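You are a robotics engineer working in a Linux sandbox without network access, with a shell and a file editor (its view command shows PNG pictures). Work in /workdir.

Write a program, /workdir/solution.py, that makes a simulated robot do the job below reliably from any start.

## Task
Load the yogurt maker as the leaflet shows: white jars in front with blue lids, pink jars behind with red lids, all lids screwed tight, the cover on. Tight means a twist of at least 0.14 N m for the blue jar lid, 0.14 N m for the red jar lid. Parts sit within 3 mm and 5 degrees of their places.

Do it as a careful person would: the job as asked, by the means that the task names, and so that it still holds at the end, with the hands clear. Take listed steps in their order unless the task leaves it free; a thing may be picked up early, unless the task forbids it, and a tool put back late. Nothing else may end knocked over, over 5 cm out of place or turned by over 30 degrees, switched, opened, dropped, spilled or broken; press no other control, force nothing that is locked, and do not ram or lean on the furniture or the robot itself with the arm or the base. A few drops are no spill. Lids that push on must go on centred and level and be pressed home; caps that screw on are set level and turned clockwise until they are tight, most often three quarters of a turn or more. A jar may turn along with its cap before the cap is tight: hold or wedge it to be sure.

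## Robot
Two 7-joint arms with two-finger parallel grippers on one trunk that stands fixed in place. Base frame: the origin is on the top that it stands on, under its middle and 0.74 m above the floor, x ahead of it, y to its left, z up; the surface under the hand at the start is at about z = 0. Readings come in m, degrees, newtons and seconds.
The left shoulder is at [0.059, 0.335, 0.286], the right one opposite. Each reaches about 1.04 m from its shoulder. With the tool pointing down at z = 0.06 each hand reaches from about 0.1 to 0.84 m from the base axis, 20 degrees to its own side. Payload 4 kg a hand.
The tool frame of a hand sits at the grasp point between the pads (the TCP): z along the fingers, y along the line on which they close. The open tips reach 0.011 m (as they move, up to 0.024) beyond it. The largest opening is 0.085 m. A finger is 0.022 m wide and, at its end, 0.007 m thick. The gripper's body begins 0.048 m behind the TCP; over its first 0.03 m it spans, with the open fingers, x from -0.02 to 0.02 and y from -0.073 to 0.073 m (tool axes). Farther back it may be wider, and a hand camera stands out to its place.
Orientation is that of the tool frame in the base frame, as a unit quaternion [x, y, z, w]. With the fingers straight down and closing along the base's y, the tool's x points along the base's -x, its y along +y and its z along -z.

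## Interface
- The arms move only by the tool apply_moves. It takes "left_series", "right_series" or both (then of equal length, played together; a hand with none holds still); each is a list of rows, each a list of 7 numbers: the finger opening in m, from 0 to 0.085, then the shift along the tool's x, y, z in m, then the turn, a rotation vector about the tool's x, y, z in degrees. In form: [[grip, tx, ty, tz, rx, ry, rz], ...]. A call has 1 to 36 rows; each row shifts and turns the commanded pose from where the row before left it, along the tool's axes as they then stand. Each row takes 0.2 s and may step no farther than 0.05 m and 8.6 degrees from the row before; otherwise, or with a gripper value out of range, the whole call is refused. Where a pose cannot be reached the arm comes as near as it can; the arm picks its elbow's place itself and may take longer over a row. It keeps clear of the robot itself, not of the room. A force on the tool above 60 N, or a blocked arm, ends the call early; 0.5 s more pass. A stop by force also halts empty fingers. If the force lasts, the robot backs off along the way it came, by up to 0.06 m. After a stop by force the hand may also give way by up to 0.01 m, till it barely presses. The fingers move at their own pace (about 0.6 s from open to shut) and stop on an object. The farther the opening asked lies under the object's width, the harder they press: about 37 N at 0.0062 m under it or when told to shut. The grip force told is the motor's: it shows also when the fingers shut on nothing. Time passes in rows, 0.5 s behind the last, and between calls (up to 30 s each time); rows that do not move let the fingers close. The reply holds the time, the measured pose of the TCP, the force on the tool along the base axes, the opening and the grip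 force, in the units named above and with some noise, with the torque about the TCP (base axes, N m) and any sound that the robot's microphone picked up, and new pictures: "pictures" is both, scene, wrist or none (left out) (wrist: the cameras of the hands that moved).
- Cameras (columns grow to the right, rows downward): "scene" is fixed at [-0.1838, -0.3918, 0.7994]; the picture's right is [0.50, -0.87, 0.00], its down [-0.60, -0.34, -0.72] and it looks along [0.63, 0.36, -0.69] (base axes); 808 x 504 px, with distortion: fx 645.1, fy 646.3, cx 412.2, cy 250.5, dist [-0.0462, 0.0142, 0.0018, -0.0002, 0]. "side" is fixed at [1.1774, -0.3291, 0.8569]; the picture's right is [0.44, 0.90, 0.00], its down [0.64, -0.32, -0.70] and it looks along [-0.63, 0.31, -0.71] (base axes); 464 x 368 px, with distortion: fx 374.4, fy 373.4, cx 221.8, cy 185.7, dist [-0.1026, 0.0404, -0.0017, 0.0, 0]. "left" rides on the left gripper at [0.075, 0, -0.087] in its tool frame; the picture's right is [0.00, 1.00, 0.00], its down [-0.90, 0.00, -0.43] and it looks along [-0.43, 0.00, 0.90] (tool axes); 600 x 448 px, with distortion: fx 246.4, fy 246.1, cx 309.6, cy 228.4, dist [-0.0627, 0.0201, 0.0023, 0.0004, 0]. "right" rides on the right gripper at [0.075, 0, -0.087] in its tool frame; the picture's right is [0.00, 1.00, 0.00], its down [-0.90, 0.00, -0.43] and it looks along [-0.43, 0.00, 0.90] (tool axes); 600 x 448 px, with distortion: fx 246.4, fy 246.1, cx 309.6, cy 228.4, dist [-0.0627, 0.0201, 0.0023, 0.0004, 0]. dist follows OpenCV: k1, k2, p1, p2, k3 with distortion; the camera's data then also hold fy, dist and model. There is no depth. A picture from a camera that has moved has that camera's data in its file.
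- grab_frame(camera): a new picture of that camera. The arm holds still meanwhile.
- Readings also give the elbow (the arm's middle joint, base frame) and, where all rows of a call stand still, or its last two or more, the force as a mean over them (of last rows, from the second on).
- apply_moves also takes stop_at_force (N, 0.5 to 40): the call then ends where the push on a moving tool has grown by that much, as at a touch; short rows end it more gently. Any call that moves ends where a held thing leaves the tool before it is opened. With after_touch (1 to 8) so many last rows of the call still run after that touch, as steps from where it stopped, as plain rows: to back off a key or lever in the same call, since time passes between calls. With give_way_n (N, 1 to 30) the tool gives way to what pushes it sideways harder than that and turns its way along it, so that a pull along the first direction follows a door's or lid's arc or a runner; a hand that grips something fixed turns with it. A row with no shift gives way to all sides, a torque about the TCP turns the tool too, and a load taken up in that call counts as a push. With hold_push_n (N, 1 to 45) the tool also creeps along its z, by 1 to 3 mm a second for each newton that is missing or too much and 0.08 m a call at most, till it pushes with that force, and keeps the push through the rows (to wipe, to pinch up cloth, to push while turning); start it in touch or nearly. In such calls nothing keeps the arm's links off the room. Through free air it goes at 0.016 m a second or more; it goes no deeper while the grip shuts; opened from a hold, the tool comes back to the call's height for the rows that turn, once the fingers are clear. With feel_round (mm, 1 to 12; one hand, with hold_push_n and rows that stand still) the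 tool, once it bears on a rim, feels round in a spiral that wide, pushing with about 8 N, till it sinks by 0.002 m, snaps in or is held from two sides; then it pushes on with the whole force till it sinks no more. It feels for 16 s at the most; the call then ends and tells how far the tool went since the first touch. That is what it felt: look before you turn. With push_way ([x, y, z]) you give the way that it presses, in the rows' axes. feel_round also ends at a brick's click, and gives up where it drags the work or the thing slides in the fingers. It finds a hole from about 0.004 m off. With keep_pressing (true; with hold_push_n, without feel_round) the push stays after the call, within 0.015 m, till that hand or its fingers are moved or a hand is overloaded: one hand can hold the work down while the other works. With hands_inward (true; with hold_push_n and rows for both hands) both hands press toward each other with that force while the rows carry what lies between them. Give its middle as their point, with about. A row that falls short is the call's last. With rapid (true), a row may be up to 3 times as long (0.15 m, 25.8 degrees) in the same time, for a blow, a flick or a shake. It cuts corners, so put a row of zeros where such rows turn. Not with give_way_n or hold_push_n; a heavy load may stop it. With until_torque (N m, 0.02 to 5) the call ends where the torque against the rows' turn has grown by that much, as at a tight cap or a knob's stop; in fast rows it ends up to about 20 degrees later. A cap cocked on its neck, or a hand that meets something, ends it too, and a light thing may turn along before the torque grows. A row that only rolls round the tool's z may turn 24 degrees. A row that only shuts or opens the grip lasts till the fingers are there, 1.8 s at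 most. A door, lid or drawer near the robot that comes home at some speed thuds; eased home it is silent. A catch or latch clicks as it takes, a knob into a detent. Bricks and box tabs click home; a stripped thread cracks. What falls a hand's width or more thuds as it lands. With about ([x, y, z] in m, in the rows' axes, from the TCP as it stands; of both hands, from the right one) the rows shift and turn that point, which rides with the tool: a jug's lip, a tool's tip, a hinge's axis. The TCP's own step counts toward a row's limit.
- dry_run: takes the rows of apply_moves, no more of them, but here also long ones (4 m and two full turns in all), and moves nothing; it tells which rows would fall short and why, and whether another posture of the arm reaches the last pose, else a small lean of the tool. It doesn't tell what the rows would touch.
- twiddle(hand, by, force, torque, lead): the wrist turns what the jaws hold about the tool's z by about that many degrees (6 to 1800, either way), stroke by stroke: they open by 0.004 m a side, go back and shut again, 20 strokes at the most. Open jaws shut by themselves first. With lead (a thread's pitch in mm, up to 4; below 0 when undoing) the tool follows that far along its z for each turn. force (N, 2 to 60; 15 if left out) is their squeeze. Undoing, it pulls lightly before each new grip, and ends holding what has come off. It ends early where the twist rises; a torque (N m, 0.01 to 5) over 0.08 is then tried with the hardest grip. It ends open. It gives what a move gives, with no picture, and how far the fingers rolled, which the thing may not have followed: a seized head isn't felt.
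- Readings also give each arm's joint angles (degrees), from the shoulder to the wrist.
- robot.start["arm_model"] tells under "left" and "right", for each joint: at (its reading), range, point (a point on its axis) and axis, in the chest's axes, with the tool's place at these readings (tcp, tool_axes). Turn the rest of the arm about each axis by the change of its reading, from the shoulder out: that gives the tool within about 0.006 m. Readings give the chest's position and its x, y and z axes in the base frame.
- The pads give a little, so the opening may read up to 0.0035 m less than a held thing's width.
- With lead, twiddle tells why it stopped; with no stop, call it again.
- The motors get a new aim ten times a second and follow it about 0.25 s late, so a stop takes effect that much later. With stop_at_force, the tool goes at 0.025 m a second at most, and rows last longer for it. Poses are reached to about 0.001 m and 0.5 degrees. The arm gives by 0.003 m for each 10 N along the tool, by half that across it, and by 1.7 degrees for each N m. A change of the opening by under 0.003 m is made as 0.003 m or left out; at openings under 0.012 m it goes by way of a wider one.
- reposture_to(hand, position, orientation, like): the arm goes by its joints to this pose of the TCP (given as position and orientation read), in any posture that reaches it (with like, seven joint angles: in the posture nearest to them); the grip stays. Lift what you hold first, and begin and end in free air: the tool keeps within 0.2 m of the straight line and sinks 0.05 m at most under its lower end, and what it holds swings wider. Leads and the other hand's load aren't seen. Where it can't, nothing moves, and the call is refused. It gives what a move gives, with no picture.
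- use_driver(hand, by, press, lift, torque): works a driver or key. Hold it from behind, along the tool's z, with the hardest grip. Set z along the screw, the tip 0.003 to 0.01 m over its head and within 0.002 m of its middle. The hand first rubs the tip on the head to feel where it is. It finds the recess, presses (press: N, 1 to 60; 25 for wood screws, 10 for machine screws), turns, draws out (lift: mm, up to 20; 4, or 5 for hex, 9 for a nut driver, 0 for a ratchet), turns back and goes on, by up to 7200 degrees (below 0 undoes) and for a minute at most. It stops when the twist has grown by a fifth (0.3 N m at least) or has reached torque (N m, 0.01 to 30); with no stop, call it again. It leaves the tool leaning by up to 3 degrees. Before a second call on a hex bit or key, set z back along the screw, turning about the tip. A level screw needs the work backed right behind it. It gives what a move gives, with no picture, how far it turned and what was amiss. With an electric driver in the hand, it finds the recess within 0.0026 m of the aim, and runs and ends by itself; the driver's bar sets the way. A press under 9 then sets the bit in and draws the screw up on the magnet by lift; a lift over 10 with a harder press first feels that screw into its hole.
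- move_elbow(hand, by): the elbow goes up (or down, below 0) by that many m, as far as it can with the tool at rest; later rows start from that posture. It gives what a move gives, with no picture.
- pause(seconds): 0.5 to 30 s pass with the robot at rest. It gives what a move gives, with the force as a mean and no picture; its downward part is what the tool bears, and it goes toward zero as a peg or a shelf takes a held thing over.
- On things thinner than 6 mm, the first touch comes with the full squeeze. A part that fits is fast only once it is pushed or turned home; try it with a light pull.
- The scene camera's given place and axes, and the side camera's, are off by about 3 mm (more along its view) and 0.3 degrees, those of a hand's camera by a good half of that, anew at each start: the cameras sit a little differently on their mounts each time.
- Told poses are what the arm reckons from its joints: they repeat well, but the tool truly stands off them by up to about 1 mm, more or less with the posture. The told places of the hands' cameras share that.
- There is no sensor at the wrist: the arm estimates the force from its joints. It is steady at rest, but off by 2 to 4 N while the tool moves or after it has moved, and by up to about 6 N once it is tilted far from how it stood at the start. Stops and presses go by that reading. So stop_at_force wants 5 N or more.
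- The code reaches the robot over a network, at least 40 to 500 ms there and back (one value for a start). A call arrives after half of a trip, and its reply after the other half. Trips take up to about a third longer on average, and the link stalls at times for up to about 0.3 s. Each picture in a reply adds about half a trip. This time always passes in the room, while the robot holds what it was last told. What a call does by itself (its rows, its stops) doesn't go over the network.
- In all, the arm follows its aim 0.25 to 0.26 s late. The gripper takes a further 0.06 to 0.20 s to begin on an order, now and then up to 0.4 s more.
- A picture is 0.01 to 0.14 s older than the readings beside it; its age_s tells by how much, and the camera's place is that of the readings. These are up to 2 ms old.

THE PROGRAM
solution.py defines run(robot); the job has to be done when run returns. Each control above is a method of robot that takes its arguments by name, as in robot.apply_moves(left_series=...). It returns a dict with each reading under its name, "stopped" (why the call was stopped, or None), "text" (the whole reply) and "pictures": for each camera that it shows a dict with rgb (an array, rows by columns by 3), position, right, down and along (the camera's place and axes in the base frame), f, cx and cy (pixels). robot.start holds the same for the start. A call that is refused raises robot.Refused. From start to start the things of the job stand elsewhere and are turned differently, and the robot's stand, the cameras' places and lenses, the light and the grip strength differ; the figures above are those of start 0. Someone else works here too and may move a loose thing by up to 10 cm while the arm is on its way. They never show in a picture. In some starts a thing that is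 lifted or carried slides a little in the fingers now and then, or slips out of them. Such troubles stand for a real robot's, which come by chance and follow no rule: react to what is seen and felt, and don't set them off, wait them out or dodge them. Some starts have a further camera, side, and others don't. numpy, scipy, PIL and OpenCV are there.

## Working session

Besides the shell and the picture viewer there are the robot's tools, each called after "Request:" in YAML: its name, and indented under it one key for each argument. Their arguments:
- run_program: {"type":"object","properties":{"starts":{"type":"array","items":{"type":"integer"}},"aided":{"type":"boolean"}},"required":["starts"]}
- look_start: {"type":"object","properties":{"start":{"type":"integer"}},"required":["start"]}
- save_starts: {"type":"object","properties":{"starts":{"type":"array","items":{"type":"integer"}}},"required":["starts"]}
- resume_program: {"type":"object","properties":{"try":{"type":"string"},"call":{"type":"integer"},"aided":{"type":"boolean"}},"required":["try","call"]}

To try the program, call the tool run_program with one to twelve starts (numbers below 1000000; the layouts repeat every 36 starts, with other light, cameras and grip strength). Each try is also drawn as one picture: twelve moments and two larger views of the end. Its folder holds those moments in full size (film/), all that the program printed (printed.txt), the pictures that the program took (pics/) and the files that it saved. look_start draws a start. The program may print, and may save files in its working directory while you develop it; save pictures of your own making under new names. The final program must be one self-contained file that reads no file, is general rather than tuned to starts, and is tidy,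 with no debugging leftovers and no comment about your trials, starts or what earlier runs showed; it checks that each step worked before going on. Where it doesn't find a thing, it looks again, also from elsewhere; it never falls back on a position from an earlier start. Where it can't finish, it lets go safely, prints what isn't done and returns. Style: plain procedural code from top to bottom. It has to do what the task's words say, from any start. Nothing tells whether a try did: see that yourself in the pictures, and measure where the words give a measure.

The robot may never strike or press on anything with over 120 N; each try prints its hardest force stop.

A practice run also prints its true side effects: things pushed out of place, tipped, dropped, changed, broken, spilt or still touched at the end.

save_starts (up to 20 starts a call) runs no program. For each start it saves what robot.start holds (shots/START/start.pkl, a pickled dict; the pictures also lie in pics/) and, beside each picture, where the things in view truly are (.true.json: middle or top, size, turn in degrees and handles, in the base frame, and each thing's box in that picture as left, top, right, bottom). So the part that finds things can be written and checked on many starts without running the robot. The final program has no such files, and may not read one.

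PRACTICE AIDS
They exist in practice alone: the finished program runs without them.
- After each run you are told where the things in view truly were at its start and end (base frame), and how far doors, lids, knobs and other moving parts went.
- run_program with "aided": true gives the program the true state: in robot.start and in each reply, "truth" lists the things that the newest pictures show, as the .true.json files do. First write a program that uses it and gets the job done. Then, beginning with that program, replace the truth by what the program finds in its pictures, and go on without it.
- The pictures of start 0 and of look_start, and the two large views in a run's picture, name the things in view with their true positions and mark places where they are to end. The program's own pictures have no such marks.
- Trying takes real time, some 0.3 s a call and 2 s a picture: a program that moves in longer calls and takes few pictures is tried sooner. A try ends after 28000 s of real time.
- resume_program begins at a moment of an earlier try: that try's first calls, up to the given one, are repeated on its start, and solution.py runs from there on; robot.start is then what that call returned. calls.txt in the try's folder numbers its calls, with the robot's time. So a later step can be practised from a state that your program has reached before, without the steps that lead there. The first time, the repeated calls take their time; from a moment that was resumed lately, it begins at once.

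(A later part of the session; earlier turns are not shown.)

```bash
cd /workdir; cat src/d_job.py
```

```text
# ---------------------------------------------------------------- picking and putting

def grasp_poses(shape, place, headings, pitch):
    """Poses in which the fingers close on a thing that stands at the place."""
    grip, lean = GRIPS[shape], np.radians(pitch)
    rise = grip["tips"] + tip_reach(grip["width"]) * np.cos(lean) + 0.011 * abs(np.sin(lean))
    positions = place + spin(headings) @ [-0.01 * np.sin(lean), 0, rise]
    return np.c_[positions, headings, np.full(len(headings), pitch)]


def grasp_costs(hand, shape, place, headings, pitch, opening, prisms):
    """How awkward each grasp is, down at the place and up at the height for carrying."""
    poses = grasp_poses(shape, place, headings, pitch)
    above = poses + [0, 0, CARRY_Z - place[2], 0, 0]
    return pose_costs(hand, poses, opening, prisms) + pose_costs(hand, above, opening, prisms)


def best_heading(hand, shape, spot, pitch, opening, prisms):
    """The cost and the heading of the best grasp at a spot, which has a place and a yaw."""
    headings = spot["yaw"] + np.arange(0, 360, 7.5 if shape in ROUND else 180)
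    costs = grasp_costs(hand, shape, spot["place"], headings, pitch, opening, prisms)
    return costs.min(), headings[costs.argmin()]


def choose_grasp(thing, spot, skip=()):
    """The cost, hand, heading and pitch that suit both taking the thing and setting it down."""
    shape, best = shape_of(thing), (np.inf, None, None, None)
    grip = GRIPS[shape]
    for hand in HANDS:
        prisms = obstacles(hand, [thing, *skip], ahead=True)
        for pitch in PITCHES:
            cost = abs(pitch) / 10 + (pitch < 0) + (hand != S["working"])
            if cost < best[0]:
                taking, heading = best_heading(hand, shape, thing, pitch, grip["open"], prisms)
                cost += taking
            if cost < best[0]:
                cost += best_heading(hand, shape, spot, pitch, grip["free"], prisms)[0]
            if cost < best[0]:
                best = (cost, hand, heading, pitch)
    return best


def holding(hand):
    """Whether something is still between the shut fingers; if not, it is given up as lost."""
    if S["held"] and S["reading"][hand + "_grip_width"] < 0.008:
        S["held"] = None
    return S["held"] is not None


def lower(hand, pose):
    """Go down to the pose gently. Tells whether the hand got there without a touch.

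    The force reads noisy while the arm moves, so a touch counts only if it comes again.
    """
    return any(straight(hand, pose, 0.004, stop_at_force=6) for _ in range(2))


def shut_on(hand, grip):
    """Shut the fingers, and open them again unless they meet the part's width."""
    if abs(set_opening(hand, 0.0) - grip["width"]) < 0.004:
        return True
    set_opening(hand, grip["open"])
    return False


def neighbours(thing):
    """The loose jars and lids near the thing."""
    return [other for other in S["things"] if other is not thing and shape_of(other) in ROUND
            and other["well"] is None and apart(other, thing) < 0.16]


def neighbours_stay(view, thing):
    """Whether no loose thing near this one is gone from its place."""
    return not any(fit([view], dict(other)) < 0.2 for other in neighbours(thing))


def pick(hand, thing, heading, pitch, wary=False):
    """Take the thing, looking at it twice on the way down. Tells whether the hand has it."""
    shape = shape_of(thing)
    grip = GRIPS[shape]
    use_hand(hand)
    S["opening"][hand] = grip["open"]
    pose = grasp_poses(shape, thing["place"], [heading], pitch)[0]
    hover_z = pose[2] + CARRY_Z - thing["place"][2]
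    if not travel(hand, at_height(pose, hover_z)):
        return False
    for height, share in ((grip["height"] - grip["tips"] + 0.008, 0.45), (0, 0.3)):
        view = look(hand)
        if height and shape == "jar" and has_toppled(view, thing):
            thing["awry"] = True
            break
        if not confirm([view], thing, share):
            break
        if height and wary and not neighbours_stay(view, thing):
            break
        if not height and shape == "lid" and "awry" not in thing and is_upturned(view, thing):
            thing["awry"] = True
            break
        if shape not in ROUND:
            heading += wrap(thing["yaw"] - heading, 180)
        pose = grasp_poses(shape, thing["place"], [heading], pitch)[0]
        if not lower(hand, pose + [0, 0, height, 0, 0]):
            break
    else:
        if shut_on(hand, grip):
            position, axes = tool_frame(hand)
            S["held"] = dict(hand=hand, thing=thing, origin=dict(thing), pitch=pitch,
                             offset=axes.T @ (thing["place"] - position) * [1, 0, 1],
                             axes=axes.T @ spin(thing["yaw"]))
            thing["well"] = None
    rise_to(hand, hover_z)
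    return holding(hand)


def placing_pose(spot, z):
    """The pose that brings the held thing's foot to this height over the spot."""
    held = S["held"]
    pose = np.r_[spot["place"][:2], z, held["heading"], held["pitch"]]
    if shape_of(held["thing"]) == "cover":
        pose[3] += wrap(spot["yaw"] - pose[3], 180)
    pose[:3] -= orientation(pose) @ held["offset"]
    return pose


def carry_over(spot, skip=()):
    """Bring the held thing over the spot. Tells whether it got there."""
    held = S["held"]
    hand, shape = held["hand"], shape_of(held["thing"])
    _, held["heading"] = best_heading(hand, shape, spot, held["pitch"], GRIPS[shape]["free"],
                                      obstacles(hand, skip))
    return travel(hand, placing_pose(spot, CARRY_Z)) & holding(hand)


def touch_rim(spot):
    """Touch down on the rim round the seat, which shows how far the load slid in the fingers."""
    held = S["held"]
    hand, grip = held["hand"], GRIPS[shape_of(held["thing"])]
    pose = placing_pose(spot, grip["rim"] - 0.004)
    pose += np.r_[grip["shift"] * orientation(pose)[:, 1], grip["turn"], 0]
    straight(hand, at_height(pose, pose_now(hand)[2]))
    lower(hand, pose)
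    if holding(hand):
        held["offset"] -= max(0, held["thing"]["place"][2] - grip["rim"]) * tool_frame(hand)[1][2]
        rise_to(hand, pose_now(hand)[2] + 0.005)


def set_down(spot, allowed):
    """Lower the held thing till it touches, and let go if that is within the allowed height.

    If it bears on a rim, the hand feels round for the seat. Tells whether it was felt to rest.
    """
    hand, thing, rest = S["held"]["hand"], S["held"]["thing"], spot["place"][2]
    hover, goal = placing_pose(spot, CARRY_Z), placing_pose(spot, rest - 0.006)
    straight(hand, at_height(goal, pose_now(hand)[2]))
    lower(hand, goal)
    if holding(hand) and thing["place"][2] > rest + allowed:
        down = -tool_frame(hand)[1][2]
        play(hand, np.zeros((2, 6)), hold_push_n=8, feel_round=4, push_way=down.tolist())
    rests = holding(hand) and thing["place"][2] < rest + allowed
    if rests or not holding(hand):
        S["held"] = None
        thing["place"] = spot["place"]
        set_opening(hand, GRIPS[shape_of(thing)]["free"])
    rise_to(hand, hover[2])
    return rests


def put_back():
    """Set what is held down where it was taken from."""
    if S["held"] and holding(S["held"]["hand"]):
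        thing, origin = S["held"]["thing"], S["held"]["origin"]
        if carry_over(origin, in_well(origin["well"])) and set_down(origin, 0.025):
            thing["well"] = origin["well"]
        if S["held"]:
            raise Trouble(f"the {origin['kind']} can't be set down")


def see_base(hand, share=0.45):
    """Look at the base, and take its place anew. Tells whether it is still about where it was."""
    stays = confirm([look(hand)], S["base"], share)
    carry_along()
    return stays


def put(hand, thing, well):
    """Set the held thing down in its place, let go and look. Tells whether it is there."""
    grip = GRIPS[shape_of(thing)]
    if not carry_over(resting_spot(well, grip["rest"]), in_well(well)):
        return False
    for _ in range(4):
        # Through the cover, less of the base's outline shows.
        if not see_base(hand, 0.3 if thing["kind"] == "cover" else 0.45):
            return False
        spot = resting_spot(well, grip["rest"])
        if "rim" in grip:
            touch_rim(spot)
        felt = holding(hand) and set_down(spot, grip["allowed"])
        if not S["held"]:
            return felt or confirm([look(hand)], thing)
    return False


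# ---------------------------------------------------------------- setting things right

def move(thing, spots):
    """Take the thing to the first spot that a hand can serve. Gives the spot, if it got there."""
    for spot in spots[:40]:
        _, hand, heading, pitch = choose_grasp(thing, spot)
        if hand:
            there = pick(hand, thing, heading, pitch) and carry_over(spot) and set_down(spot, 0.025)
            return spot if there else None
    return None


def quarter_turn(shape, place, z, heading, hold):
    """Poses that swing round a thing's middle at this height, held as by a grasp at that pitch."""
    tcp = grasp_poses(shape, [0, 0, -GRIPS[shape]["height"] / 2], [0], hold)[0, :3]
    positions = place + [0, 0, z] + spin(heading) @ spin(hold - QUARTER_TURN, "y") @ tcp
    return np.c_[positions, np.full(len(positions), heading), QUARTER_TURN]


def turning_spots(thing):
    """Bare spots for a quarter turn, the best first, each with its hand and, as yaw, a heading."""
    shape, spots = shape_of(thing), []
    for hand in HANDS:
        prisms = obstacles(hand, [thing], ahead=True)
        for spot, heading in itertools.product(S["bare"], range(0, 360, 15)):
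            low, high = (quarter_turn(shape, spot["place"], z, heading, 0)[::2]
                         for z in (GRIPS[shape]["height"] / 2, CARRY_Z))
            poses = np.vstack([low, high[::-1]])
            joints = elbow_up(hand, poses)
            jerk = np.abs(np.diff(joints, axis=0)).max() / 20
            if jerk < 2 and joint_room(hand, joints).min() > 4:
                cost = pose_costs(hand, poses, GRIPS[shape]["open"], prisms).max() + jerk ** 2
                spots.append(dict(spot, yaw=heading, hand=hand, cost=cost + 5 * apart(spot, thing)))
    return sorted((spot for spot in spots if spot["cost"] < np.inf), key=lambda spot: spot["cost"])


def tip(hand, shape, swing, rest):
    """Swing what the fingers hold through the poses, lower its middle to rest, and let go."""
    if straight(hand, swing[0]) and follow(hand, swing[1:]):
        lower(hand, swing[-1] - [0, 0, SWING_Z - rest + 0.004, 0, 0])
    set_opening(hand, GRIPS[shape]["free"])


def turn_up(thing):
    """Take the thing to a free spot and turn it the right way up there.

    A lying jar needs one quarter turn. An upturned lid needs two, with a new hold on its edge.
    """
    spot = move(thing, turning_spots(thing))
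    if spot is None:
        return
    shape, hand = shape_of(thing), spot["hand"]
    grip = GRIPS[shape]
    way = -1 if shape == "lying" and abs(wrap(thing["yaw"] - spot["yaw"])) > 90 else 1
    first, last = QUARTER_TURN[::way][[0, -1]]
    if not pick(hand, thing, spot["yaw"], first):
        return
    place, heading = S["held"]["origin"]["place"], pose_now(hand)[3]
    S["held"] = None
    upright = (GRIPS["jar"]["height"] if shape == "lying" else grip["width"]) / 2
    tip(hand, shape, quarter_turn(shape, place, SWING_Z, heading, first)[::way], upright)
    back = quarter_turn(shape, place, upright, heading, last)[::-1]
    if shape == "lid" and follow(hand, back) and shut_on(hand, grip):
        tip(hand, shape, quarter_turn(shape, place, SWING_Z, heading, last), grip["height"] / 2)
    rise_to(hand, CARRY_Z + 0.02)
    travel(hand, np.r_[place[:2], CARRY_Z + 0.04, heading, 0])


def make_room(thing):
    """Free a thing that the fingers can't get at.

    A lying jar is taken out by its ends. Failing that, a loose neighbour is moved aside.
    """
    if shape_of(thing) == "lying":
        endwise = dict(thing, kind=thing["kind"] + " endwise", yaw=thing["yaw"] - 90)
        if choose_grasp(endwise, endwise, [thing])[1]:
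            spots = [dict(spot, yaw=spot["yaw"] - 90) for spot in turning_spots(thing)]
            thing.update(endwise)
            move(thing, spots)
            return
    near = sorted(neighbours(thing), key=lambda other: apart(other, thing))
    if near:
        other = next((other for other in near if choose_grasp(thing, thing, [other])[1]), near[0])
        spots = [spot for spot in S["bare"] if apart(spot, thing) > 0.16]
        move(other, sorted(spots, key=lambda spot: apart(spot, other)))


def bring(kind, well, askew=None):
    """Take a loose thing of this kind, or one that lies askew there, to its place."""
    grip = GRIPS[kind.split()[-1]]
    for attempt in range(10):
        spot = resting_spot(well, grip["rest"])
        loose = [thing for thing in found(kind) if thing["well"] is None]
        if askew and askew["well"] is not None:
            loose = [askew]
        grasps = [choose_grasp(thing, spot, in_well(well)) for thing in loose]
        chosen = int(np.argmin([grasp[0] for grasp in grasps]))
        thing, (_, hand, heading, pitch) = loose[chosen], grasps[chosen]
        if hand and pick(hand, thing, heading, pitch, attempt == 0):
            if put(hand, thing, well):
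                thing.update(resting_spot(well, grip["rest"]), well=well)
                return thing
        elif not choose_grasp(thing, thing)[1]:
            make_room(thing)
        elif "awry" in thing:
            turn_up(thing)
        put_back()
        survey()
    raise Trouble(f"no {kind} could be brought to its place")


# ---------------------------------------------------------------- screwing

def over_lid(hand, well, z):
    """The pose, with the last joint in mid range, that has the fingertips over a lid at z."""
    tips = GRIPS["lid"]["height"] + tip_reach(RUN_OPENING)
    pose = np.r_[resting_spot(well, z + tips)["place"], 0, 0]
    pose[3] = np.angle(wrist_offset(hand, pose) @ [1, 1j, 0], deg=True)
    return pose


def reach_lid(well):
    """Bring a hand over the lid in this well, and look at the base. Gives the hand."""
    for _ in range(3):
        choices = [(hand, over_lid(hand, well, z)) for hand in HANDS for z in (0.13, 0.10)]
        costs = [pose_costs(hand, pose[None], RUN_OPENING, obstacles(hand, ahead=True))[0]
                 + (hand != S["working"]) + 2 * (pose[2] < 0.15) for hand, pose in choices]
        for choice in np.argsort(costs)[:np.isfinite(costs).sum()]:
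            hand, pose = choices[choice]
            use_hand(hand)
            S["opening"][hand] = RUN_OPENING
            if travel(hand, pose):
                if see_base(hand):
                    return hand
                break
        survey()
    raise Trouble("a lid can't be reached")


def touch_lid(hand, middle, sweep):
    """Wind the wrist back and come down on the lid. Gives the height of the lid's foot."""
    straight(hand, middle)
    straight(hand, middle + [0, 0, 0, sweep + 3, 0])
    lower(hand, middle + [0, 0, -0.026, sweep - 3, 0])
    return pose_now(hand)[2] - tip_reach(S["opening"][hand]) - GRIPS["lid"]["height"]


def turn_lid(hand, degrees, push):
    """Press on the lid and roll the hand clockwise. Gives by how much the twist grew."""
    before = S["reading"][hand + "_torque"][2]
    count = int(np.ceil(degrees / 7.5))
    rows = np.vstack([np.zeros((4, 6)), np.tile([0, 0, 0, 0, 0, degrees / count], (count, 1))])
    play(hand, rows, hold_push_n=push)
    return S["reading"][hand + "_torque"][2] - before


def run_down(hand, middle):
    """Turn the lid with the fingertips on its top till it sinks no more.

    Gives the height of its foot before and after.
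    """
    sweep = next((sweep for sweep in (120, 80, 60) if all(
        way_is_clear(hand, spaced(np.array([middle, middle + [0, 0, 0, turn, 0]]), 0.04))
        for turn in (sweep, -sweep))), 45)
    heights = [touch_lid(hand, middle, sweep)]
    sinking = SCREWED_Z < heights[0] < GRIPS["lid"]["rest"] + 0.004
    while sinking:
        turn_lid(hand, 2 * sweep, RUN_PUSH)
        rise_to(hand, middle[2])
        heights.append(touch_lid(hand, middle, sweep))
        sinking = heights[-1] < heights[-2] - 0.0004
    rise_to(hand, middle[2])
    return heights[0], heights[-1]


def tighten(hand, middle):
    """Turn the lid on with shut fingers and a hard push, which also wedges the jar in its well.

    Gives the twist that the lid has taken, as a mean over several strokes.
    """
    set_opening(hand, 0.0)
    twists = []
    while len(twists) < 3 or (np.mean(twists) < TIGHT_TWIST and len(twists) < 10):
        touch_lid(hand, middle, 15)
        twists.append(turn_lid(hand, 30, TIGHT_PUSH))
        rise_to(hand, middle[2])
    return np.mean(twists)


def close_jar(kind, well):
    """Bring a lid to the jar in this well and screw it tight; if it won't, set it on anew."""
    lid = None
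    for _ in range(3):
        lid = bring(kind, well, lid)
        hand = reach_lid(well)
        middle = over_lid(hand, well, GRIPS["lid"]["rest"] + 0.012)
        straight(hand, middle)
        before, after = run_down(hand, middle)
        lid.update(resting_spot(well, after))
        twist = tighten(hand, middle) if after < min(before - 0.003, SCREWED_Z) else None
        rise_to(hand, middle[2] + 0.02)
        if twist is not None:
            if twist < TIGHT_TWIST:
                print(f"A {kind} is down on its jar, but its twist read only {twist:.2f} N m.")
            return
        if before < SCREWED_Z:
            lid["well"], lid = None, None
            survey()
    raise Trouble(f"a {kind} doesn't screw down")


# ---------------------------------------------------------------- the job

def withdraw():
    """Let go of what is held, where it stands on something, and take the hands away."""
    with contextlib.suppress(Trouble, S["robot"].Refused):
        put_back()
    with contextlib.suppress(Trouble, S["robot"].Refused):
        if S["held"]:
            hand, thing = S["held"]["hand"], S["held"]["thing"]
            lower(hand, pose_now(hand) - [0, 0, thing["place"][2] + 0.005, 0, 0])
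            S["held"] = None
            set_opening(hand, GRIPS[shape_of(thing)]["free"])
        for hand in HANDS:
            if pose_now(hand)[2] < 0.15:
                rise_to(hand, 0.15)
            if pose_now(hand)[2] < 0.3:
                travel(hand, PARK[hand])


def run(robot):
    S.clear()
    S.update(robot=robot, reading=robot.start, things=[], held=None, working=None,
             base=dict(yaw=0.0), arms={hand: read_arm(robot.start, hand) for hand in HANDS},
             opening={hand: 0.085 for hand in HANDS}, lag={hand: np.zeros(6) for hand in HANDS},
             mount={hand: np.zeros(6) for hand in HANDS})
    undone = [kind for kind, wells in STEPS for _ in wells]
    try:
        get_bearings()
        for kind, wells in STEPS:
            for well in sorted(wells, key=lambda well: -np.hypot(*resting_spot(well, 0)["place"][:2])):
                if kind.endswith("lid"):
                    close_jar(kind, well)
                else:
                    bring(kind, well)
                undone.remove(kind)
    except (Trouble, robot.Refused) as trouble:
        print(f"Stopped: {trouble}. Not done: {', '.join(undone)}.")
    withdraw()
```

```bash
cd /workdir; cat src/c_see.py src/c_survey.py
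```

```text
# ---------------------------------------------------------------- pictures

def ramp(values, zero, one):
    return np.clip((values - zero) / (one - zero), 0, 1)


def colour_maps(rgb):
    """For each of COLOURS, how well each pixel matches it, and a tone that steps at its edges.

    Colours are judged against the green top, which takes out the light and the colour cast.
    """
    smooth = cv2.GaussianBlur(np.float32(rgb), (0, 0), 0.7)
    red, green, blue = cv2.split(np.log((smooth + 4) / (1 - 0.7 * smooth / 255)))
    warm, cool = red - green, blue - green
    top = (warm < 0) & (cool < -0.15) & (smooth[..., 1] > 50)
    warm, cool, light = (plane - (np.median(plane[top]) if top.mean() > 0.02 else usual)
                         for plane, usual in ((warm, -0.15), (cool, -0.38), (green, 5.4)))
    not_wood = ramp(cool, -0.14, -0.04)
    pale = np.maximum(ramp(warm, 0.07, 0.13) * ramp(light, -0.5, -0.2), ramp(light, 0.5, 0.8))
    matches = [ramp(warm, 0.8, 1.1) * not_wood,
               ramp(cool - warm, 0.33, 0.53),
               ramp(warm, 0.3, 0.42) * ramp(warm, 1.15, 0.9) * ramp(cool, 0.02, 0.11),
               pale * ramp(warm, 0.46, 0.35) * not_wood,
               ramp(cool - warm, 0.06, 0.14) * ramp(light, 0.6, 0.35),
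               ramp(light, 0.5, 0.2),
               ramp(np.hypot(warm, cool), 0.24, 0.16)]
    tones = [warm / 4, (cool - warm) / 2, warm, warm + light / 4, cool, -np.exp(light) / 6]
    return np.float32(matches), np.float32(tones)


def project(view, points):
    x, y, depth = np.moveaxis((points - view["position"]) @ view["axes"], -1, 0)
    x, y = (np.clip(value / np.maximum(depth, 1e-4), -2.5, 2.5) for value in (x, y))
    k1, k2, p1, p2, k3 = view["dist"]
    r2 = x * x + y * y
    scale = 1 + r2 * (k1 + r2 * (k2 + r2 * k3))
    return np.float32(np.stack([
        view["cx"] + view["f"] * (x * scale + 2 * p1 * x * y + p2 * (r2 + 2 * x * x)),
        view["cy"] + view["fy"] * (y * scale + 2 * p2 * x * y + p1 * (r2 + 2 * y * y))], -1))


def sample(plane, pixels):
    return cv2.remap(plane, pixels, None, cv2.INTER_LINEAR)


def blank_out(mask, view, points):
    """Clear the mask where a convex body, given by its points, covers the picture."""
    hull = cv2.convexHull(np.int32(project(view, points)))
    cv2.fillConvexPoly(mask, hull, 0)
    cv2.polylines(mask, [hull], True, 0, 5)


def mount(view):
    """Put the camera where it was told to be, corrected by what is known of its mount."""
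    told, error = view["told"], S["mount"][view["hand"]]
    axes = np.transpose([told["right"], told["down"], told["along"]])
    view["position"] = told["position"] + axes @ error[:3]
    view["axes"] = axes @ Rotation.from_rotvec(error[3:]).as_matrix()


def make_view(hand, picture):
    """A hand camera's picture with its colour maps and a mask of what the hand leaves free."""
    view = dict(picture, told=picture, hand=hand)
    view["matches"], view["tones"] = colour_maps(picture["rgb"])
    mount(view)
    view["free"] = np.pad(np.ones(np.subtract(view["rgb"].shape[:2], 8), np.float32), 4)
    position, axes = tool_frame(hand)
    for low, high in hand_boxes(S["reading"][hand + "_grip_width"])[:7]:
        blank_out(view["free"], view, position + box_edges(low, high, 0.01) @ axes.T)
    return view


def look(hand):
    return make_view(hand, S["robot"].grab_frame(camera=hand)["pictures"][hand])


# ---------------------------------------------------------------- outlines

def edge_rows(points, outward, low, high, colour):
    """Rows of an outline: a point, its outward way, the foot and top of its wall, its colour."""
    rest = [np.broadcast_to(value, len(points)) for value in (low, high, COLOURS.index(colour))]
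    return np.column_stack([points, np.broadcast_to(outward, np.shape(points)), *rest])


def round_outline(radius, low, high, colour, middle=(0, 0)):
    outward = circle(1, 0, 40)[:, :2]
    return edge_rows(middle + radius * outward, outward, low, high, colour)


def box_outline(half, low, high, colour, count, sense=1):
    """The sides of a rectangle, with the colour inside it or, with sense -1, outside."""
    rows = []
    for outward in SIDES:
        along = np.abs(outward[::-1]) * half
        shares = np.linspace(-0.9, 0.9, max(4, int(count * along.sum() / half.max())))
        points = outward * half + np.outer(shares, along)
        rows.append(edge_rows(points, sense * outward, low, high, colour))
    return np.vstack(rows)


def lying_outline(colour):
    """A jar on its side with its mouth toward x: the yogurt's sides and ends, and the glass rim."""
    z = GRIPS["lying"]["height"] / 2
    rows = [edge_rows(np.c_[np.linspace(-0.025, 0.011, 8), [side * YOGURT_RADIUS] * 8], [0, side],
                      z - 0.005, z + 0.005, colour) for side in (-1, 1)]
    for x, radius, shade in ((-0.029, YOGURT_RADIUS, colour), (0.019, 0.021, colour),
                             (0.033, 0.0225, "clear")):
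        y, half = radius * np.sin(np.linspace(-1, 1, 10)), radius * np.cos(np.linspace(-1, 1, 10))
        rows.append(edge_rows(np.c_[[x] * 10, y], [np.sign(x), 0], z - half, z + half, shade))
    return np.vstack(rows)


def outline(kind):
    """The edges by which a kind of thing is found."""
    colour = kind.split()[0]
    if kind.endswith("lid"):
        return round_outline(0.0279, 0.005, GRIPS["lid"]["height"], colour)
    if kind.endswith("jar"):
        return round_outline(YOGURT_RADIUS, *YOGURT_Z, colour)
    if kind.endswith("lying"):
        return lying_outline(colour)
    if kind.endswith("endwise"):
        return lying_outline(colour)[:, [1, 0, 3, 2, 4, 5, 6]]
    if kind == "cover":
        return np.vstack([box_outline(HANDLE_HALF, COVER_HEIGHT, HANDLE_TOP, "blue", 14),
                          box_outline(COVER_HALF, 0, COVER_HEIGHT, "clear", 14)])
    if kind == "base":
        wells = [round_outline(WELL_RADIUS, DECK_Z, DECK_Z, "dark", middle)[::2]
                 for well, middle in enumerate(WELLS) if not in_well(well)]
        return np.vstack([box_outline(BASE_HALF, DECK_Z, RIM_Z, "blue", 30), *wells,
                          box_outline(BASE_HALF - RIM_WIDTH, DECK_Z, RIM_Z, "dark", 30, -1)])
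    rows, ends = [], LEAFLET_LENGTH / 2 * np.array([-1, 1])
    for share in (0, 0.25, 0.5, 0.75, 1):
        y, z = LEAFLET_LEAN * share, LEAFLET_HEIGHT * share
        if share in (0, 1):
            points, outward = np.c_[np.linspace(*ends, 14)[1:-1], [y] * 12], [0, 4 * share - 2]
        else:
            points, outward = np.c_[np.repeat(ends, 4), [y] * 8], np.repeat([[-2, 0], [2, 0]], 4, 0)
        rows.append(edge_rows(points, outward, z, z, "white"))
    return np.vstack(rows)


def free_mask(view, thing):
    """Where neither the hand nor another part may hide the thing in the picture."""
    mask = view["free"].copy()
    for other in S["things"]:
        beside = apart(other, thing) > 0.02
        if shape_of(other) in ROUND:
            hides = beside or thing["kind"] == "base"
        else:
            hides = beside and other["kind"] == "base" and thing["place"][2] == 0
        if hides:
            blank_out(mask, view, to_world(other, body_points(shape_of(other))))
    return mask


def find_edges(view, mask, thing, reach):
    """Seek the edge across each free point of the thing's outline.

    Gives the points, how many pixels each edge moves as its point is shifted, and how many
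    pixels away the edges were found (nan where there is none).
    """
    rows = outline(thing["kind"])
    points = to_world(thing, rows[:, :3] * [1, 1, 0])
    outward = (rows[:, 2:5] * [1, 1, 0]) @ spin(thing["yaw"]).T
    away = ((points - view["position"]) * outward).sum(1)
    points[:, 2] += np.where(away > 0, rows[:, 5], rows[:, 4])
    pixels = project(view, points)
    along, across = (project(view, points + 0.001 * way) - pixels
                     for way in (np.cross(outward, [0, 0, 1]), outward))
    normals = along[:, ::-1] * [1, -1] / (np.linalg.norm(along, axis=1, keepdims=True) + 1e-9)
    scale = 1000 * (normals * across).sum(1)
    normals, scale = normals * np.sign(scale)[:, None], np.abs(scale)
    rates = outward * scale[:, None]
    rates[:, 2] = scale * away / (view["position"][2] - points[:, 2])

    steps = np.arange(-60, 61) / 2
    lines = np.float32(pixels[:, None] + steps[:, None] * normals[:, None])
    tones = np.array([sample(tone, lines) for tone in view["tones"]])
    tones = tones[rows[:, 6].astype(int), np.arange(len(rows))]
    free = cv2.erode(sample(mask, lines), np.ones((1, 7))) > 0.9
    drops = np.roll(tones, 3, 1) - np.roll(tones, -3, 1)
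    near = free & (np.abs(steps) <= np.clip(reach * scale, 2.5, 27)[:, None])
    best = np.where(near, drops, -1).argmax(1)
    before, peak, after = np.take_along_axis(drops, best[:, None] + [-1, 0, 1], 1).T
    misses = steps[best] + (after - before) / (4 * np.maximum(2 * peak - before - after, 1e-6))
    misses[(peak < 0.05) | (peak < before) | (peak < after)] = np.nan
    seen = free[:, steps == 0].ravel()
    return points[seen], rates[seen], misses[seen]


def robust_step(rates, misses, doubts):
    """The change that explains most of the misses; doubts tell how large its parts may be."""
    known = np.isfinite(misses)
    rates, misses = rates[known] * doubts, misses[known]
    step = np.zeros(len(doubts))
    for spread in (16, 8, 4, 2, 1.2, 0.8, 0.8):
        weighted = rates.T / (1 + ((misses - rates @ step) / spread) ** 2) ** 2
        step = np.linalg.solve(weighted @ rates + np.eye(len(doubts)), weighted @ misses)
    return step * doubts


def fit(views, thing, calibrate=False):
    """Move the thing a little, till its outline lies on the edges in the views.

    With calibrate, the camera's mount is corrected along with it. Gives the share of the free
    outline that lies on an edge, or nan if too little of it is free.
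    """
    masks = [free_mask(view, thing) for view in views]
    doubts = np.r_[0.004, 0.004, 0, 0.03 * (shape_of(thing) not in ROUND),
                   calibrate * np.repeat([0.002, 0.003], 3)]
    for reach in (0.01, 0.005, 0.003, 0.002):
        all_rates, misses = [], []
        for view, mask in zip(views, masks):
            mount(view)
            points, rates, missed = find_edges(view, mask, thing, reach)
            all_rates.append(np.c_[rates, np.cross(points - thing["place"], rates)[:, 2],
                                   -rates @ view["axes"],
                                   -np.cross(points - view["position"], rates) @ view["axes"]])
            misses.append(missed)
        misses = np.concatenate(misses)
        step = robust_step(np.vstack(all_rates), misses, doubts)
        thing["place"] = thing["place"] + step[:3]
        thing["yaw"] += np.degrees(step[3])
        S["mount"][views[0]["hand"]] += step[4:]
    return np.mean(np.abs(misses) < 1.5) if len(misses) >= 14 else np.nan


def confirm(views, thing, share=0.45):
    """Whether the thing shows where it is thought to be; if so, its place is refined."""
    before = dict(thing)
    if fit(views, thing) > share and np.linalg.norm(thing["place"] - before["place"]) < 0.01:
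        return True
    thing.update(before)
    return False


def has_toppled(view, jar):
    """Whether the jar lies on its side. If so, it is noted as lying, its mouth toward its yaw."""
    tries = [dict(jar, kind=jar["kind"] + " lying", yaw=yaw) for yaw in range(0, 360, 15)]
    shares = np.nan_to_num([fit([view], tried) for tried in tries])
    toppled = shares.max() > max(0.62, fit([view], dict(jar)))
    if toppled:
        jar.update(tries[shares.argmax()])
    return toppled


def is_upturned(view, lid):
    """Whether the lid lies open side up: then a dark ring shows between its middle and its rim."""
    rings = [circle(radius, GRIPS["lid"]["height"], 48) for radius in np.linspace(0.018, 0.027, 10)]
    pixels = project(view, to_world(lid, rings))
    shade = np.log(sample(np.float32(view["rgb"]).sum(2), pixels) + 20)
    inside, outside = np.maximum.accumulate(shade), np.maximum.accumulate(shade[::-1])[::-1]
    return np.median((np.minimum(inside, outside) - shade).max(0)) > 0.14


# ---------------------------------------------------------------- searching the top

def layer(views, colour, z):
    """A map of how well the plane at this height matches the colour; close views count most."""
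    points = np.dstack([*GRID, np.full(GRID[0].shape, z)])
    total, weight = 0, 0.05
    for view in views:
        pixels = project(view, points)
        distance = np.linalg.norm(points - view["position"], axis=2)
        seen = sample(view["free"], pixels) * (view["position"][2] - z) / distance ** 3
        total, weight = total + seen * sample(view["matches"][colour], pixels), weight + seen
    return np.float32(total / weight)


def votes(views, kind):
    """Maps of how well the outline fits at each place, and of the yaw at which it fits best."""
    rows = outline(kind)
    if kind == "base":
        rows = rows[rows[:, 6] == COLOURS.index("blue")]
    layers = {key: layer(views, int(key[1]), key[0]) for key in set(map(tuple, rows[:, 5:]))}
    yaws = np.arange(0, {"base": 180, "cover": 180, "leaflet": 360}.get(kind, 1), 3)
    size = int(np.linalg.norm(rows[:, :2], axis=1).max() / CELL) + 6
    scores = np.zeros((len(yaws), *GRID[0].shape), np.float32)
    for score, turn in zip(scores, spin(yaws)[:, :2, :2]):
        for key, plane in layers.items():
            own = rows[(rows[:, 5:] == key).all(1)]
            kernel = np.zeros((2 * size + 1, 2 * size + 1), np.float32)
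            for out, sign in ((-0.003, 1), (0.007, -1)):
                cells = (own[:, :2] + out * own[:, 2:4]) @ turn.T / CELL + size
                np.add.at(kernel, tuple(np.rint(cells).astype(int).T), sign / len(rows))
            score += cv2.filter2D(plane, -1, kernel, borderType=cv2.BORDER_REPLICATE)
    return scores.max(0), yaws[scores.argmax(0)]


def has_room(place):
    """Whether a thing can stand there: in front of the wall, and not where another one is."""
    nearest = min(distances(place + [0, 0, 0.01], row) for row in standing_prisms())
    return nearest > 0.015 and behind_leaflet(place) < LEAFLET_LEAN


def bare_spots(views):
    """Spots well in front of the wall that have nothing but the top's green round them."""
    bare = cv2.erode(layer(views, COLOURS.index("green"), 0), np.ones((27, 27)), borderValue=0)
    places = np.dstack([*GRID, 0 * bare])[::13, ::13]
    places = places[(bare[::13, ::13] > 0.5) & (behind_leaflet(places) < -0.1)]
    return [dict(place=place, yaw=0.0) for place in places]


def carry_along():
    """What is in the wells goes with the base."""
    for thing in S["things"]:
        if thing["well"] is not None:
            thing.update(resting_spot(thing["well"], thing["place"][2]))


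def search(views):
    """Find all that isn't in a well. Gives the kinds of which some are missing."""
    S["things"] = [thing for thing in S["things"] if thing["well"] is not None]
    for kind, count in COUNTS.items():
        scores, yaws = votes(views, kind)
        while len(found(kind)) < count and scores.max() > (0.55 if kind == "leaflet" else 0.35):
            cell = np.unravel_index(scores.argmax(), scores.shape)
            place = np.array([GRID[0][cell], GRID[1][cell], 0])
            scores[np.hypot(GRID[0] - place[0], GRID[1] - place[1]) < 0.045] = 0
            thing = dict(kind=kind, place=place, yaw=float(yaws[cell]), well=None)
            if kind == "base":
                thing["yaw"] = S["base"]["yaw"] + wrap(thing["yaw"] - S["base"]["yaw"], 180)
            if kind == "leaflet" or ((kind == "base" or has_room(place))
                                     and fit(views, thing) > 0.4):
                S["things"].append(thing)
        if kind == "base" and found(kind):
            S["base"] = found(kind)[0]
            carry_along()
    return [kind for kind, count in COUNTS.items() if len(found(kind)) < count]


def survey():
    """Look over the top from above till everything is found. Gives the views."""
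    views = []
    for shift in SURVEY_SHIFTS:
        for hand in ("left", "right") if S["working"] == "left" else ("right", "left"):
            for pose in [*(SURVEY[hand] + np.array(shift)), PARK[hand]]:
                if travel(hand, pose):
                    views.append(look(hand))
        missing = search(views[-12:])
        if not missing:
            S["bare"] = bare_spots(views[-12:])
            return views[-12:]
    raise Trouble("not found: " + ", ".join(missing))


def calibrate(hand):
    """Look down on the base from three sides, which shows how the camera sits on its mount."""
    use_hand(hand)
    shoulder = S["arms"][hand]["shoulder"]
    x, y, _ = S["base"]["place"] - shoulder
    swing = np.degrees(np.arctan2(y, x))
    spot = shoulder + spin(swing) @ [np.clip(np.hypot(x, y), 0.3, 0.62), 0, 0]
    views = [look(hand) for turn, z in ((-100, 0.25), (0, 0.19), (100, 0.25))
             if travel(hand, np.r_[spot[:2], z, swing + turn, 0])]
    if len(views) > 1 and fit(views, S["base"], calibrate=True) > 0.6:
        return True
    S["mount"][hand] = np.zeros(6)
    return False


def read_wall(view, side):
    """Tells 1 if that long wall of the base has the lettering, -1 if the socket, else 0."""
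    z, x = np.mgrid[0.004:0.046:0.001, -0.125:0.125:0.001]
    wall = np.dstack([-side * x, np.full_like(x, side * BASE_HALF[1]), z])
    pixels = project(view, to_world(S["base"], wall))
    shade = sample(np.float32(view["rgb"][..., 0]), pixels) + 4
    ink = 1 - shade / cv2.morphologyEx(shade, cv2.MORPH_CLOSE, np.ones((27, 27)))
    patches = [(abs(x - middle) < half) & (abs(z - height) < 0.003) for middle, half, height
               in ((-0.064, 0.045, 0.0095), (0.01, 0.015, 0.0095), (-0.073, 0.008, 0.029))]
    if sample(free_mask(view, S["base"]), pixels)[np.any(patches, 0)].mean() < 0.9:
        return 0
    letters, blank, socket = (ink[patch].mean() for patch in patches)
    return int(letters - blank > 0.08 and socket < 0.15) - int(socket > 0.35 and letters < 0.2)


def wall_poses(side, along, out):
    """Poses in which the camera looks at a long wall of the base from above a spot before it."""
    turns = np.arange(0, 360, 45)
    outward = S["base"]["yaw"] + np.degrees(np.arctan2(side * out, along))
    poses = np.c_[np.zeros((len(turns), 3)), outward + turns, 10 - 35 * np.cos(np.radians(turns))]
    eye = to_world(S["base"], [along, side * (BASE_HALF[1] + out), 0.23])
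    poses[:, :3] = eye - orientation(poses) @ CAMERA_PLACE
    return poses


def find_front():
    """Look at the base's free long wall, and set its yaw so that the front row is in front."""
    base = S["base"]
    side = np.sign((base["place"] - found("leaflet")[0]["place"]) @ spin(base["yaw"])[:, 1])
    for along, out in ((0, 0.19), (-0.1, 0.16), (0.1, 0.16), (0, 0.13), (-0.15, 0.12), (0.15, 0.12)):
        poses = wall_poses(side, along, out)
        for hand in (S["working"], OTHER[S["working"]]):
            costs = pose_costs(hand, poses, 0.085, obstacles(hand, ahead=True))
            if np.isfinite(costs.min()):
                use_hand(hand)
                marks = travel(hand, poses[costs.argmin()]) and read_wall(look(hand), side)
                if marks:
                    base["yaw"] += 180 * (marks == side)
                    return True
    return False


def get_bearings():
    """Find the things, the cameras' mounts and the base's front."""
    for hand in HANDS:
        pose = pose_now(hand)
        if pose[2] < 0.33:
            pose[:2] += 0.08 * (S["arms"][hand]["shoulder"][:2] - pose[:2])
            straight(hand, at_height(pose, 0.33))
    for _ in range(3):
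        views = survey()
        if calibrate("left") and calibrate("right") and find_front():
            for thing in S["things"]:
                confirm(views, thing)
            return
    raise Trouble("the base and its front can't be made out")
```

```bash
cd /workdir; cat src/log.py src/force.py src/force2.py; cat dev/showlog.py dev/pic.py; for s in 15 23 32; do echo == $s; cat runs/032_start$s/printed.txt | tail -5; wc -l runs/032_start$s/events.txt; done
```

```text
# ---- development log
import pickle as _pickle
import traceback as _tb
_run = run
_EV = []
_KINDS = {"yogurt maker base": "base", "white yogurt jar": "white jar", "pink yogurt jar": "pink jar",
          "blue jar lid": "blue lid", "red jar lid": "red lid", "clear cover": "cover", "yogurt maker leaflet": "leaflet"}


def _say(*a, loud=False):
    line = "[%d t%.0f] " % (len(S["robot"].log) - 1, S["reading"]["time"]) + " ".join(str(x) for x in a)
    _EV.append(line)
    if loud:
        print(line[:160])


class _Spy:
    def __init__(self, robot):
        self._robot, self.log, self.start, self.Refused = robot, [], robot.start, robot.Refused
        self.truth = []
        self.keep("start", {}, robot.start)

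    def keep(self, name, k, r):
        slim = {a: b for a, b in r.items() if a not in ("pictures", "arm_model")}
        slim["cams"] = {c: {a: b for a, b in p.items() if a != "rgb"} for c, p in (r.get("pictures") or {}).items()}
        if slim["cams"]:
            self.truth = r.get("truth") or []
        held = S.get("held")
        self.log.append(dict(name=name, args=k, reply=slim, held=held and dict(kind=held["thing"]["kind"], offset=held["offset"].copy(), axes=held["axes"].copy()),
                             things=[dict(t) for t in S.get("things", [])], mount={h: m.copy() for h, m in S.get("mount", {}).items()}))
        if r.get("stopped") and "as was asked" not in r["stopped"] and "it sank and" not in r["stopped"] and (held or "held thing left" not in r["stopped"]):
            _say("STOP", r["stopped"][:200], loud=True)
        for line in r.get("text", "").split("\n"):
            if name not in ("move_elbow", "start") and any(w in line for w in ("leant", "out of reach", "sound", "thud", "crack", "click", "clear of")):
                _say("TEXT", line[:200], loud=True)

    def __getattr__(self, name):
        def call(**k):
            r = getattr(self._robot, name)(**k)
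            self.keep(name, k, r)
            return r
        return call


def _err(thing):
    own = [t for t in S["robot"].truth if _KINDS.get(t["name"]) == " ".join(thing["kind"].split()[:2])]
    if not own:
        return ""
    t = min(own, key=lambda t: np.linalg.norm(thing["place"][:2] - t["centre"][:2]))
    e = thing["place"] - np.r_[t["centre"][:2], t["foot_top_z"][0]]
    return "err %s" % np.round(e * 1e3, 1) + (" yaw %.1f" % wrap(thing["yaw"] - t["yaw"], 180 if thing["kind"] == "cover" else 360) if thing["kind"] in ("base", "cover") else "") + (" TILT %s" % t["tilt"] if t["tilt"] > 1 else "")


def _wrap(name, after):
    inner = globals()[name]

    def outer(*a, **k):
        r = inner(*a, **k)
        after(r, *a, **k)
        return r
    globals()[name] = outer


_last = {}
_wrap("fit", lambda r, views, thing, **k: _last.update(q=r, place=thing["place"]))
_wrap("confirm", lambda r, views, thing, *a: len(views) == 1 and _say("confirm", thing["kind"], r, "q%.2f" % _last["q"], np.round(_last["place"], 4), _err(thing), loud=not r))
_wrap("neighbours_stay", lambda r, *a: r or _say("neighbour gone", loud=True))
_wrap("search", lambda r, views: _say("search", len(views), r, loud=bool(r) or S["working"] is not None))
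_wrap("calibrate", lambda r, hand: _say("calibrate", hand, r, "q%.2f" % _last["q"], np.round(S["mount"][hand] * 1e3, 1), loud=not r))
_wrap("read_wall", lambda r, view, side: _say("wall", r, side, loud=not r))
_wrap("travel", lambda r, hand, goal: r or _say("no travel", hand, np.round(goal, 3), loud=True))
_wrap("pick", lambda r, hand, thing, heading, pitch, *a: _say("PICK", r, thing["kind"], hand, round(heading), pitch, S["reading"][hand + "_grip_width"], "AWRY" * ("awry" in thing), loud=not r))
_wrap("put", lambda r, hand, thing, well: _say("PUT", r, thing["kind"], well, "off", np.round((thing["place"] - resting_spot(well, 0)["place"])[:2] * 1e3, 1), "yaw %.1f" % wrap(thing["yaw"] - S["base"]["yaw"], 180), loud=not r))
_wrap("lower", lambda r, hand, pose: S["held"] and _say("lower", r, "foot %.4f" % S["held"]["thing"]["place"][2], S["reading"][hand + "_grip_width"], S["reading"][hand + "_wrist_force"]))
_wrap("set_down", lambda r, spot, allowed: r or _say("not felt to rest", S["held"] and "foot %.4f" % S["held"]["thing"]["place"][2], loud=True))
_wrap("play", lambda r, hand, rows, **k: "feel_round" in k and _say("FEEL", S["held"]["thing"]["kind"], "foot %.4f" % S["held"]["thing"]["place"][2], [l[-27:] for l in S["reading"]["text"].split("\n") if "first touch" in l], (S["reading"]["stopped"] or "")[28:90]))
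_wrap("has_toppled", lambda r, view, jar: r and _say("TOPPLED", np.round(jar["place"], 3), round(jar["yaw"])))
_wrap("make_room", lambda r, thing: _say("made room for", thing["kind"], loud=True))
_wrap("turn_up", lambda r, lid: _say("turned over", S["working"], np.round(lid["place"], 3), loud=True))
_wrap("run_down", lambda r, hand, middle: _say("run down to %.4f from %.4f" % r[::-1], loud=not 0.0042 < r[0] - r[1] < 0.0057))
_wrap("tighten", lambda r, hand, middle: _say("TIGHT %.2f" % r))
_wrap("touch_lid", lambda r, hand, middle, sweep: _last.update(touch=r))
_wrap("turn_lid", lambda r, hand, degrees, push: _say("turn", hand, degrees, push, "touch %.4f" % _last["touch"], "twist %.2f" % r, S["reading"][hand + "_wrist_force"], S["reading"][hand + "_grip_width"]))


def run(robot):
    S.clear()
    _EV.clear()
    spy = _Spy(robot)
    try:
        _run(spy)
    except Exception:
        print(_tb.format_exc()[-900:])
    finally:
        _pickle.dump(dict(log=spy.log, arm_model=robot.start.get("arm_model")), open("log.pkl", "wb"))
        open("events.txt", "w").write("\n".join(_EV) + "\n")


# ---- development: turn the first lid of each colour upside down, so that it has to be turned back
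_seen = set()
_is_upturned = is_upturned


def is_upturned(view, lid):
    first = (id(S["robot"]), lid["kind"]) not in _seen
    _seen.add((id(S["robot"]), lid["kind"]))
    return _is_upturned(view, lid) or first


# ---- development: drop each part once, so that the recoveries get practice
STEPS = tuple(step for step in STEPS if step[0].endswith("jar"))
_dropped = set()
_put = put
_loud = _say


def _say(*a, loud=False):
    _loud(*a, loud=loud and a[0] in ("STOP", "TEXT"))


def put(hand, thing, well):
    key = (id(S["robot"]), thing["kind"], well)
    if key in _dropped:
        return _put(hand, thing, well)
    _dropped.add(key)
    rng = np.random.default_rng(int(abs(thing["place"][0]) * 1e6))
    start = pose_now(hand)
    straight(hand, start - [0, 0, 0.025, 0, 0])
    for _ in range(10):
        turn = np.r_[0, 0, 0, rng.uniform(-90, 90), rng.choice([-35, 35]) - start[4]]
        if way_is_clear(hand, spaced(np.array([pose_now(hand), pose_now(hand) + turn]), 0.03)):
            straight(hand, pose_now(hand) + turn)
            break
    S["held"] = None
    set_opening(hand, 0.07)
    rise_to(hand, 0.2)
    _say("DROP", thing["kind"])
    return False
import sys,pickle,numpy as np
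from scipy.spatial.transform import Rotation as Rot
L=pickle.load(open(sys.argv[1]+'/log.pkl','rb'))['log']
a,b=int(sys.argv[2]),int(sys.argv[3]); watch=sys.argv[4] if len(sys.argv)>4 else None
for i in range(a,min(b+1,len(L))):
    e=L[i]; r=e['reply']; k=e['args']
    h='left' if 'left_series' in k else 'right' if 'right_series' in k else k.get('hand') or k.get('camera')
    s=f"{i} {e['name'][:6]} {h}"
    if h and h+'_position' in r:
        R=Rot.from_quat(r[h+'_orientation']).as_matrix()
        rows=k.get(h+'_series',[[0]])
        s+=f" n{len(rows)} g{rows[0][0]} t{r['time']:.1f} p{np.round(r[h+'_position'],4).tolist()} h{np.degrees(np.arctan2(R[0,1],-R[1,1])):.1f} pi{np.degrees(np.arctan2(R[2,0],-R[2,2])):.1f} ro{np.degrees(np.arcsin(R[2,1])):.1f} F{r[h+'_wrist_force']} T{r[h+'_torque']} w{r[h+'_grip_width']} {({a:b for a,b in k.items() if 'series' not in a and a not in('position','orientation','like','hand')}) or ''} {(r['stopped'] or '')[:70]}"
    if watch and r.get('truth') and r['cams']:
        s+=' '+str([(t['centre'],t['yaw'],t['tilt']) for t in r['truth'] if watch in t['name']])
    print(s)
import sys; sys.path.insert(0,'/workdir/dev')
from data import *
# pic.py cols scale crop|- run:call ...
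cols,scale,crop=int(sys.argv[1]),float(sys.argv[2]),sys.argv[3]
ims=[]
for a in sys.argv[4:]:
    run,calls=a.split(':'); calls=[int(c) for c in calls.split(',')]
    for i,h,p,last,T,held in shots('/workdir/runs/'+run):
        if i in calls:
            im=p['rgb'][:,:,::-1]
            if crop!='-': x0,y0,x1,y1=map(int,crop.split(',')); im=im[y0:y1,x0:x1]
            im=cv2.resize(im,None,fx=scale,fy=scale,interpolation=cv2.INTER_CUBIC)
            cv2.putText(im,f'{run[4:]}:{i}',(4,14),0,.5,(0,255,255),1); ims.append(im)
while len(ims)%cols: ims.append(ims[0]*0)
cv2.imwrite('/workdir/dev/a.png',np.vstack([np.hstack(ims[i:i+cols]) for i in range(0,len(ims),cols)]))
== 15
[197 t384] TEXT heard: thud
[310 t606] STOP stopped in row 5 (left hand): the held thing left the tool; the commanded pose is now the measured one
Stopped: no white jar could be brought to its place. Not done: white jar, white jar.
125 runs/032_start15/events.txt
== 23
[46 t92] TEXT heard: thud
Stopped: no pink jar could be brought to its place. Not done: pink jar, white jar, white jar, white jar.
97 runs/032_start23/events.txt
== 32
[173 t395] STOP stopped in row 6 (right hand): the held thing left the tool; the commanded pose is now the measured one
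Stopped: not found: pink jar. Not done: pink jar, white jar, white jar, white jar.
75 runs/032_start32/events.txt
```

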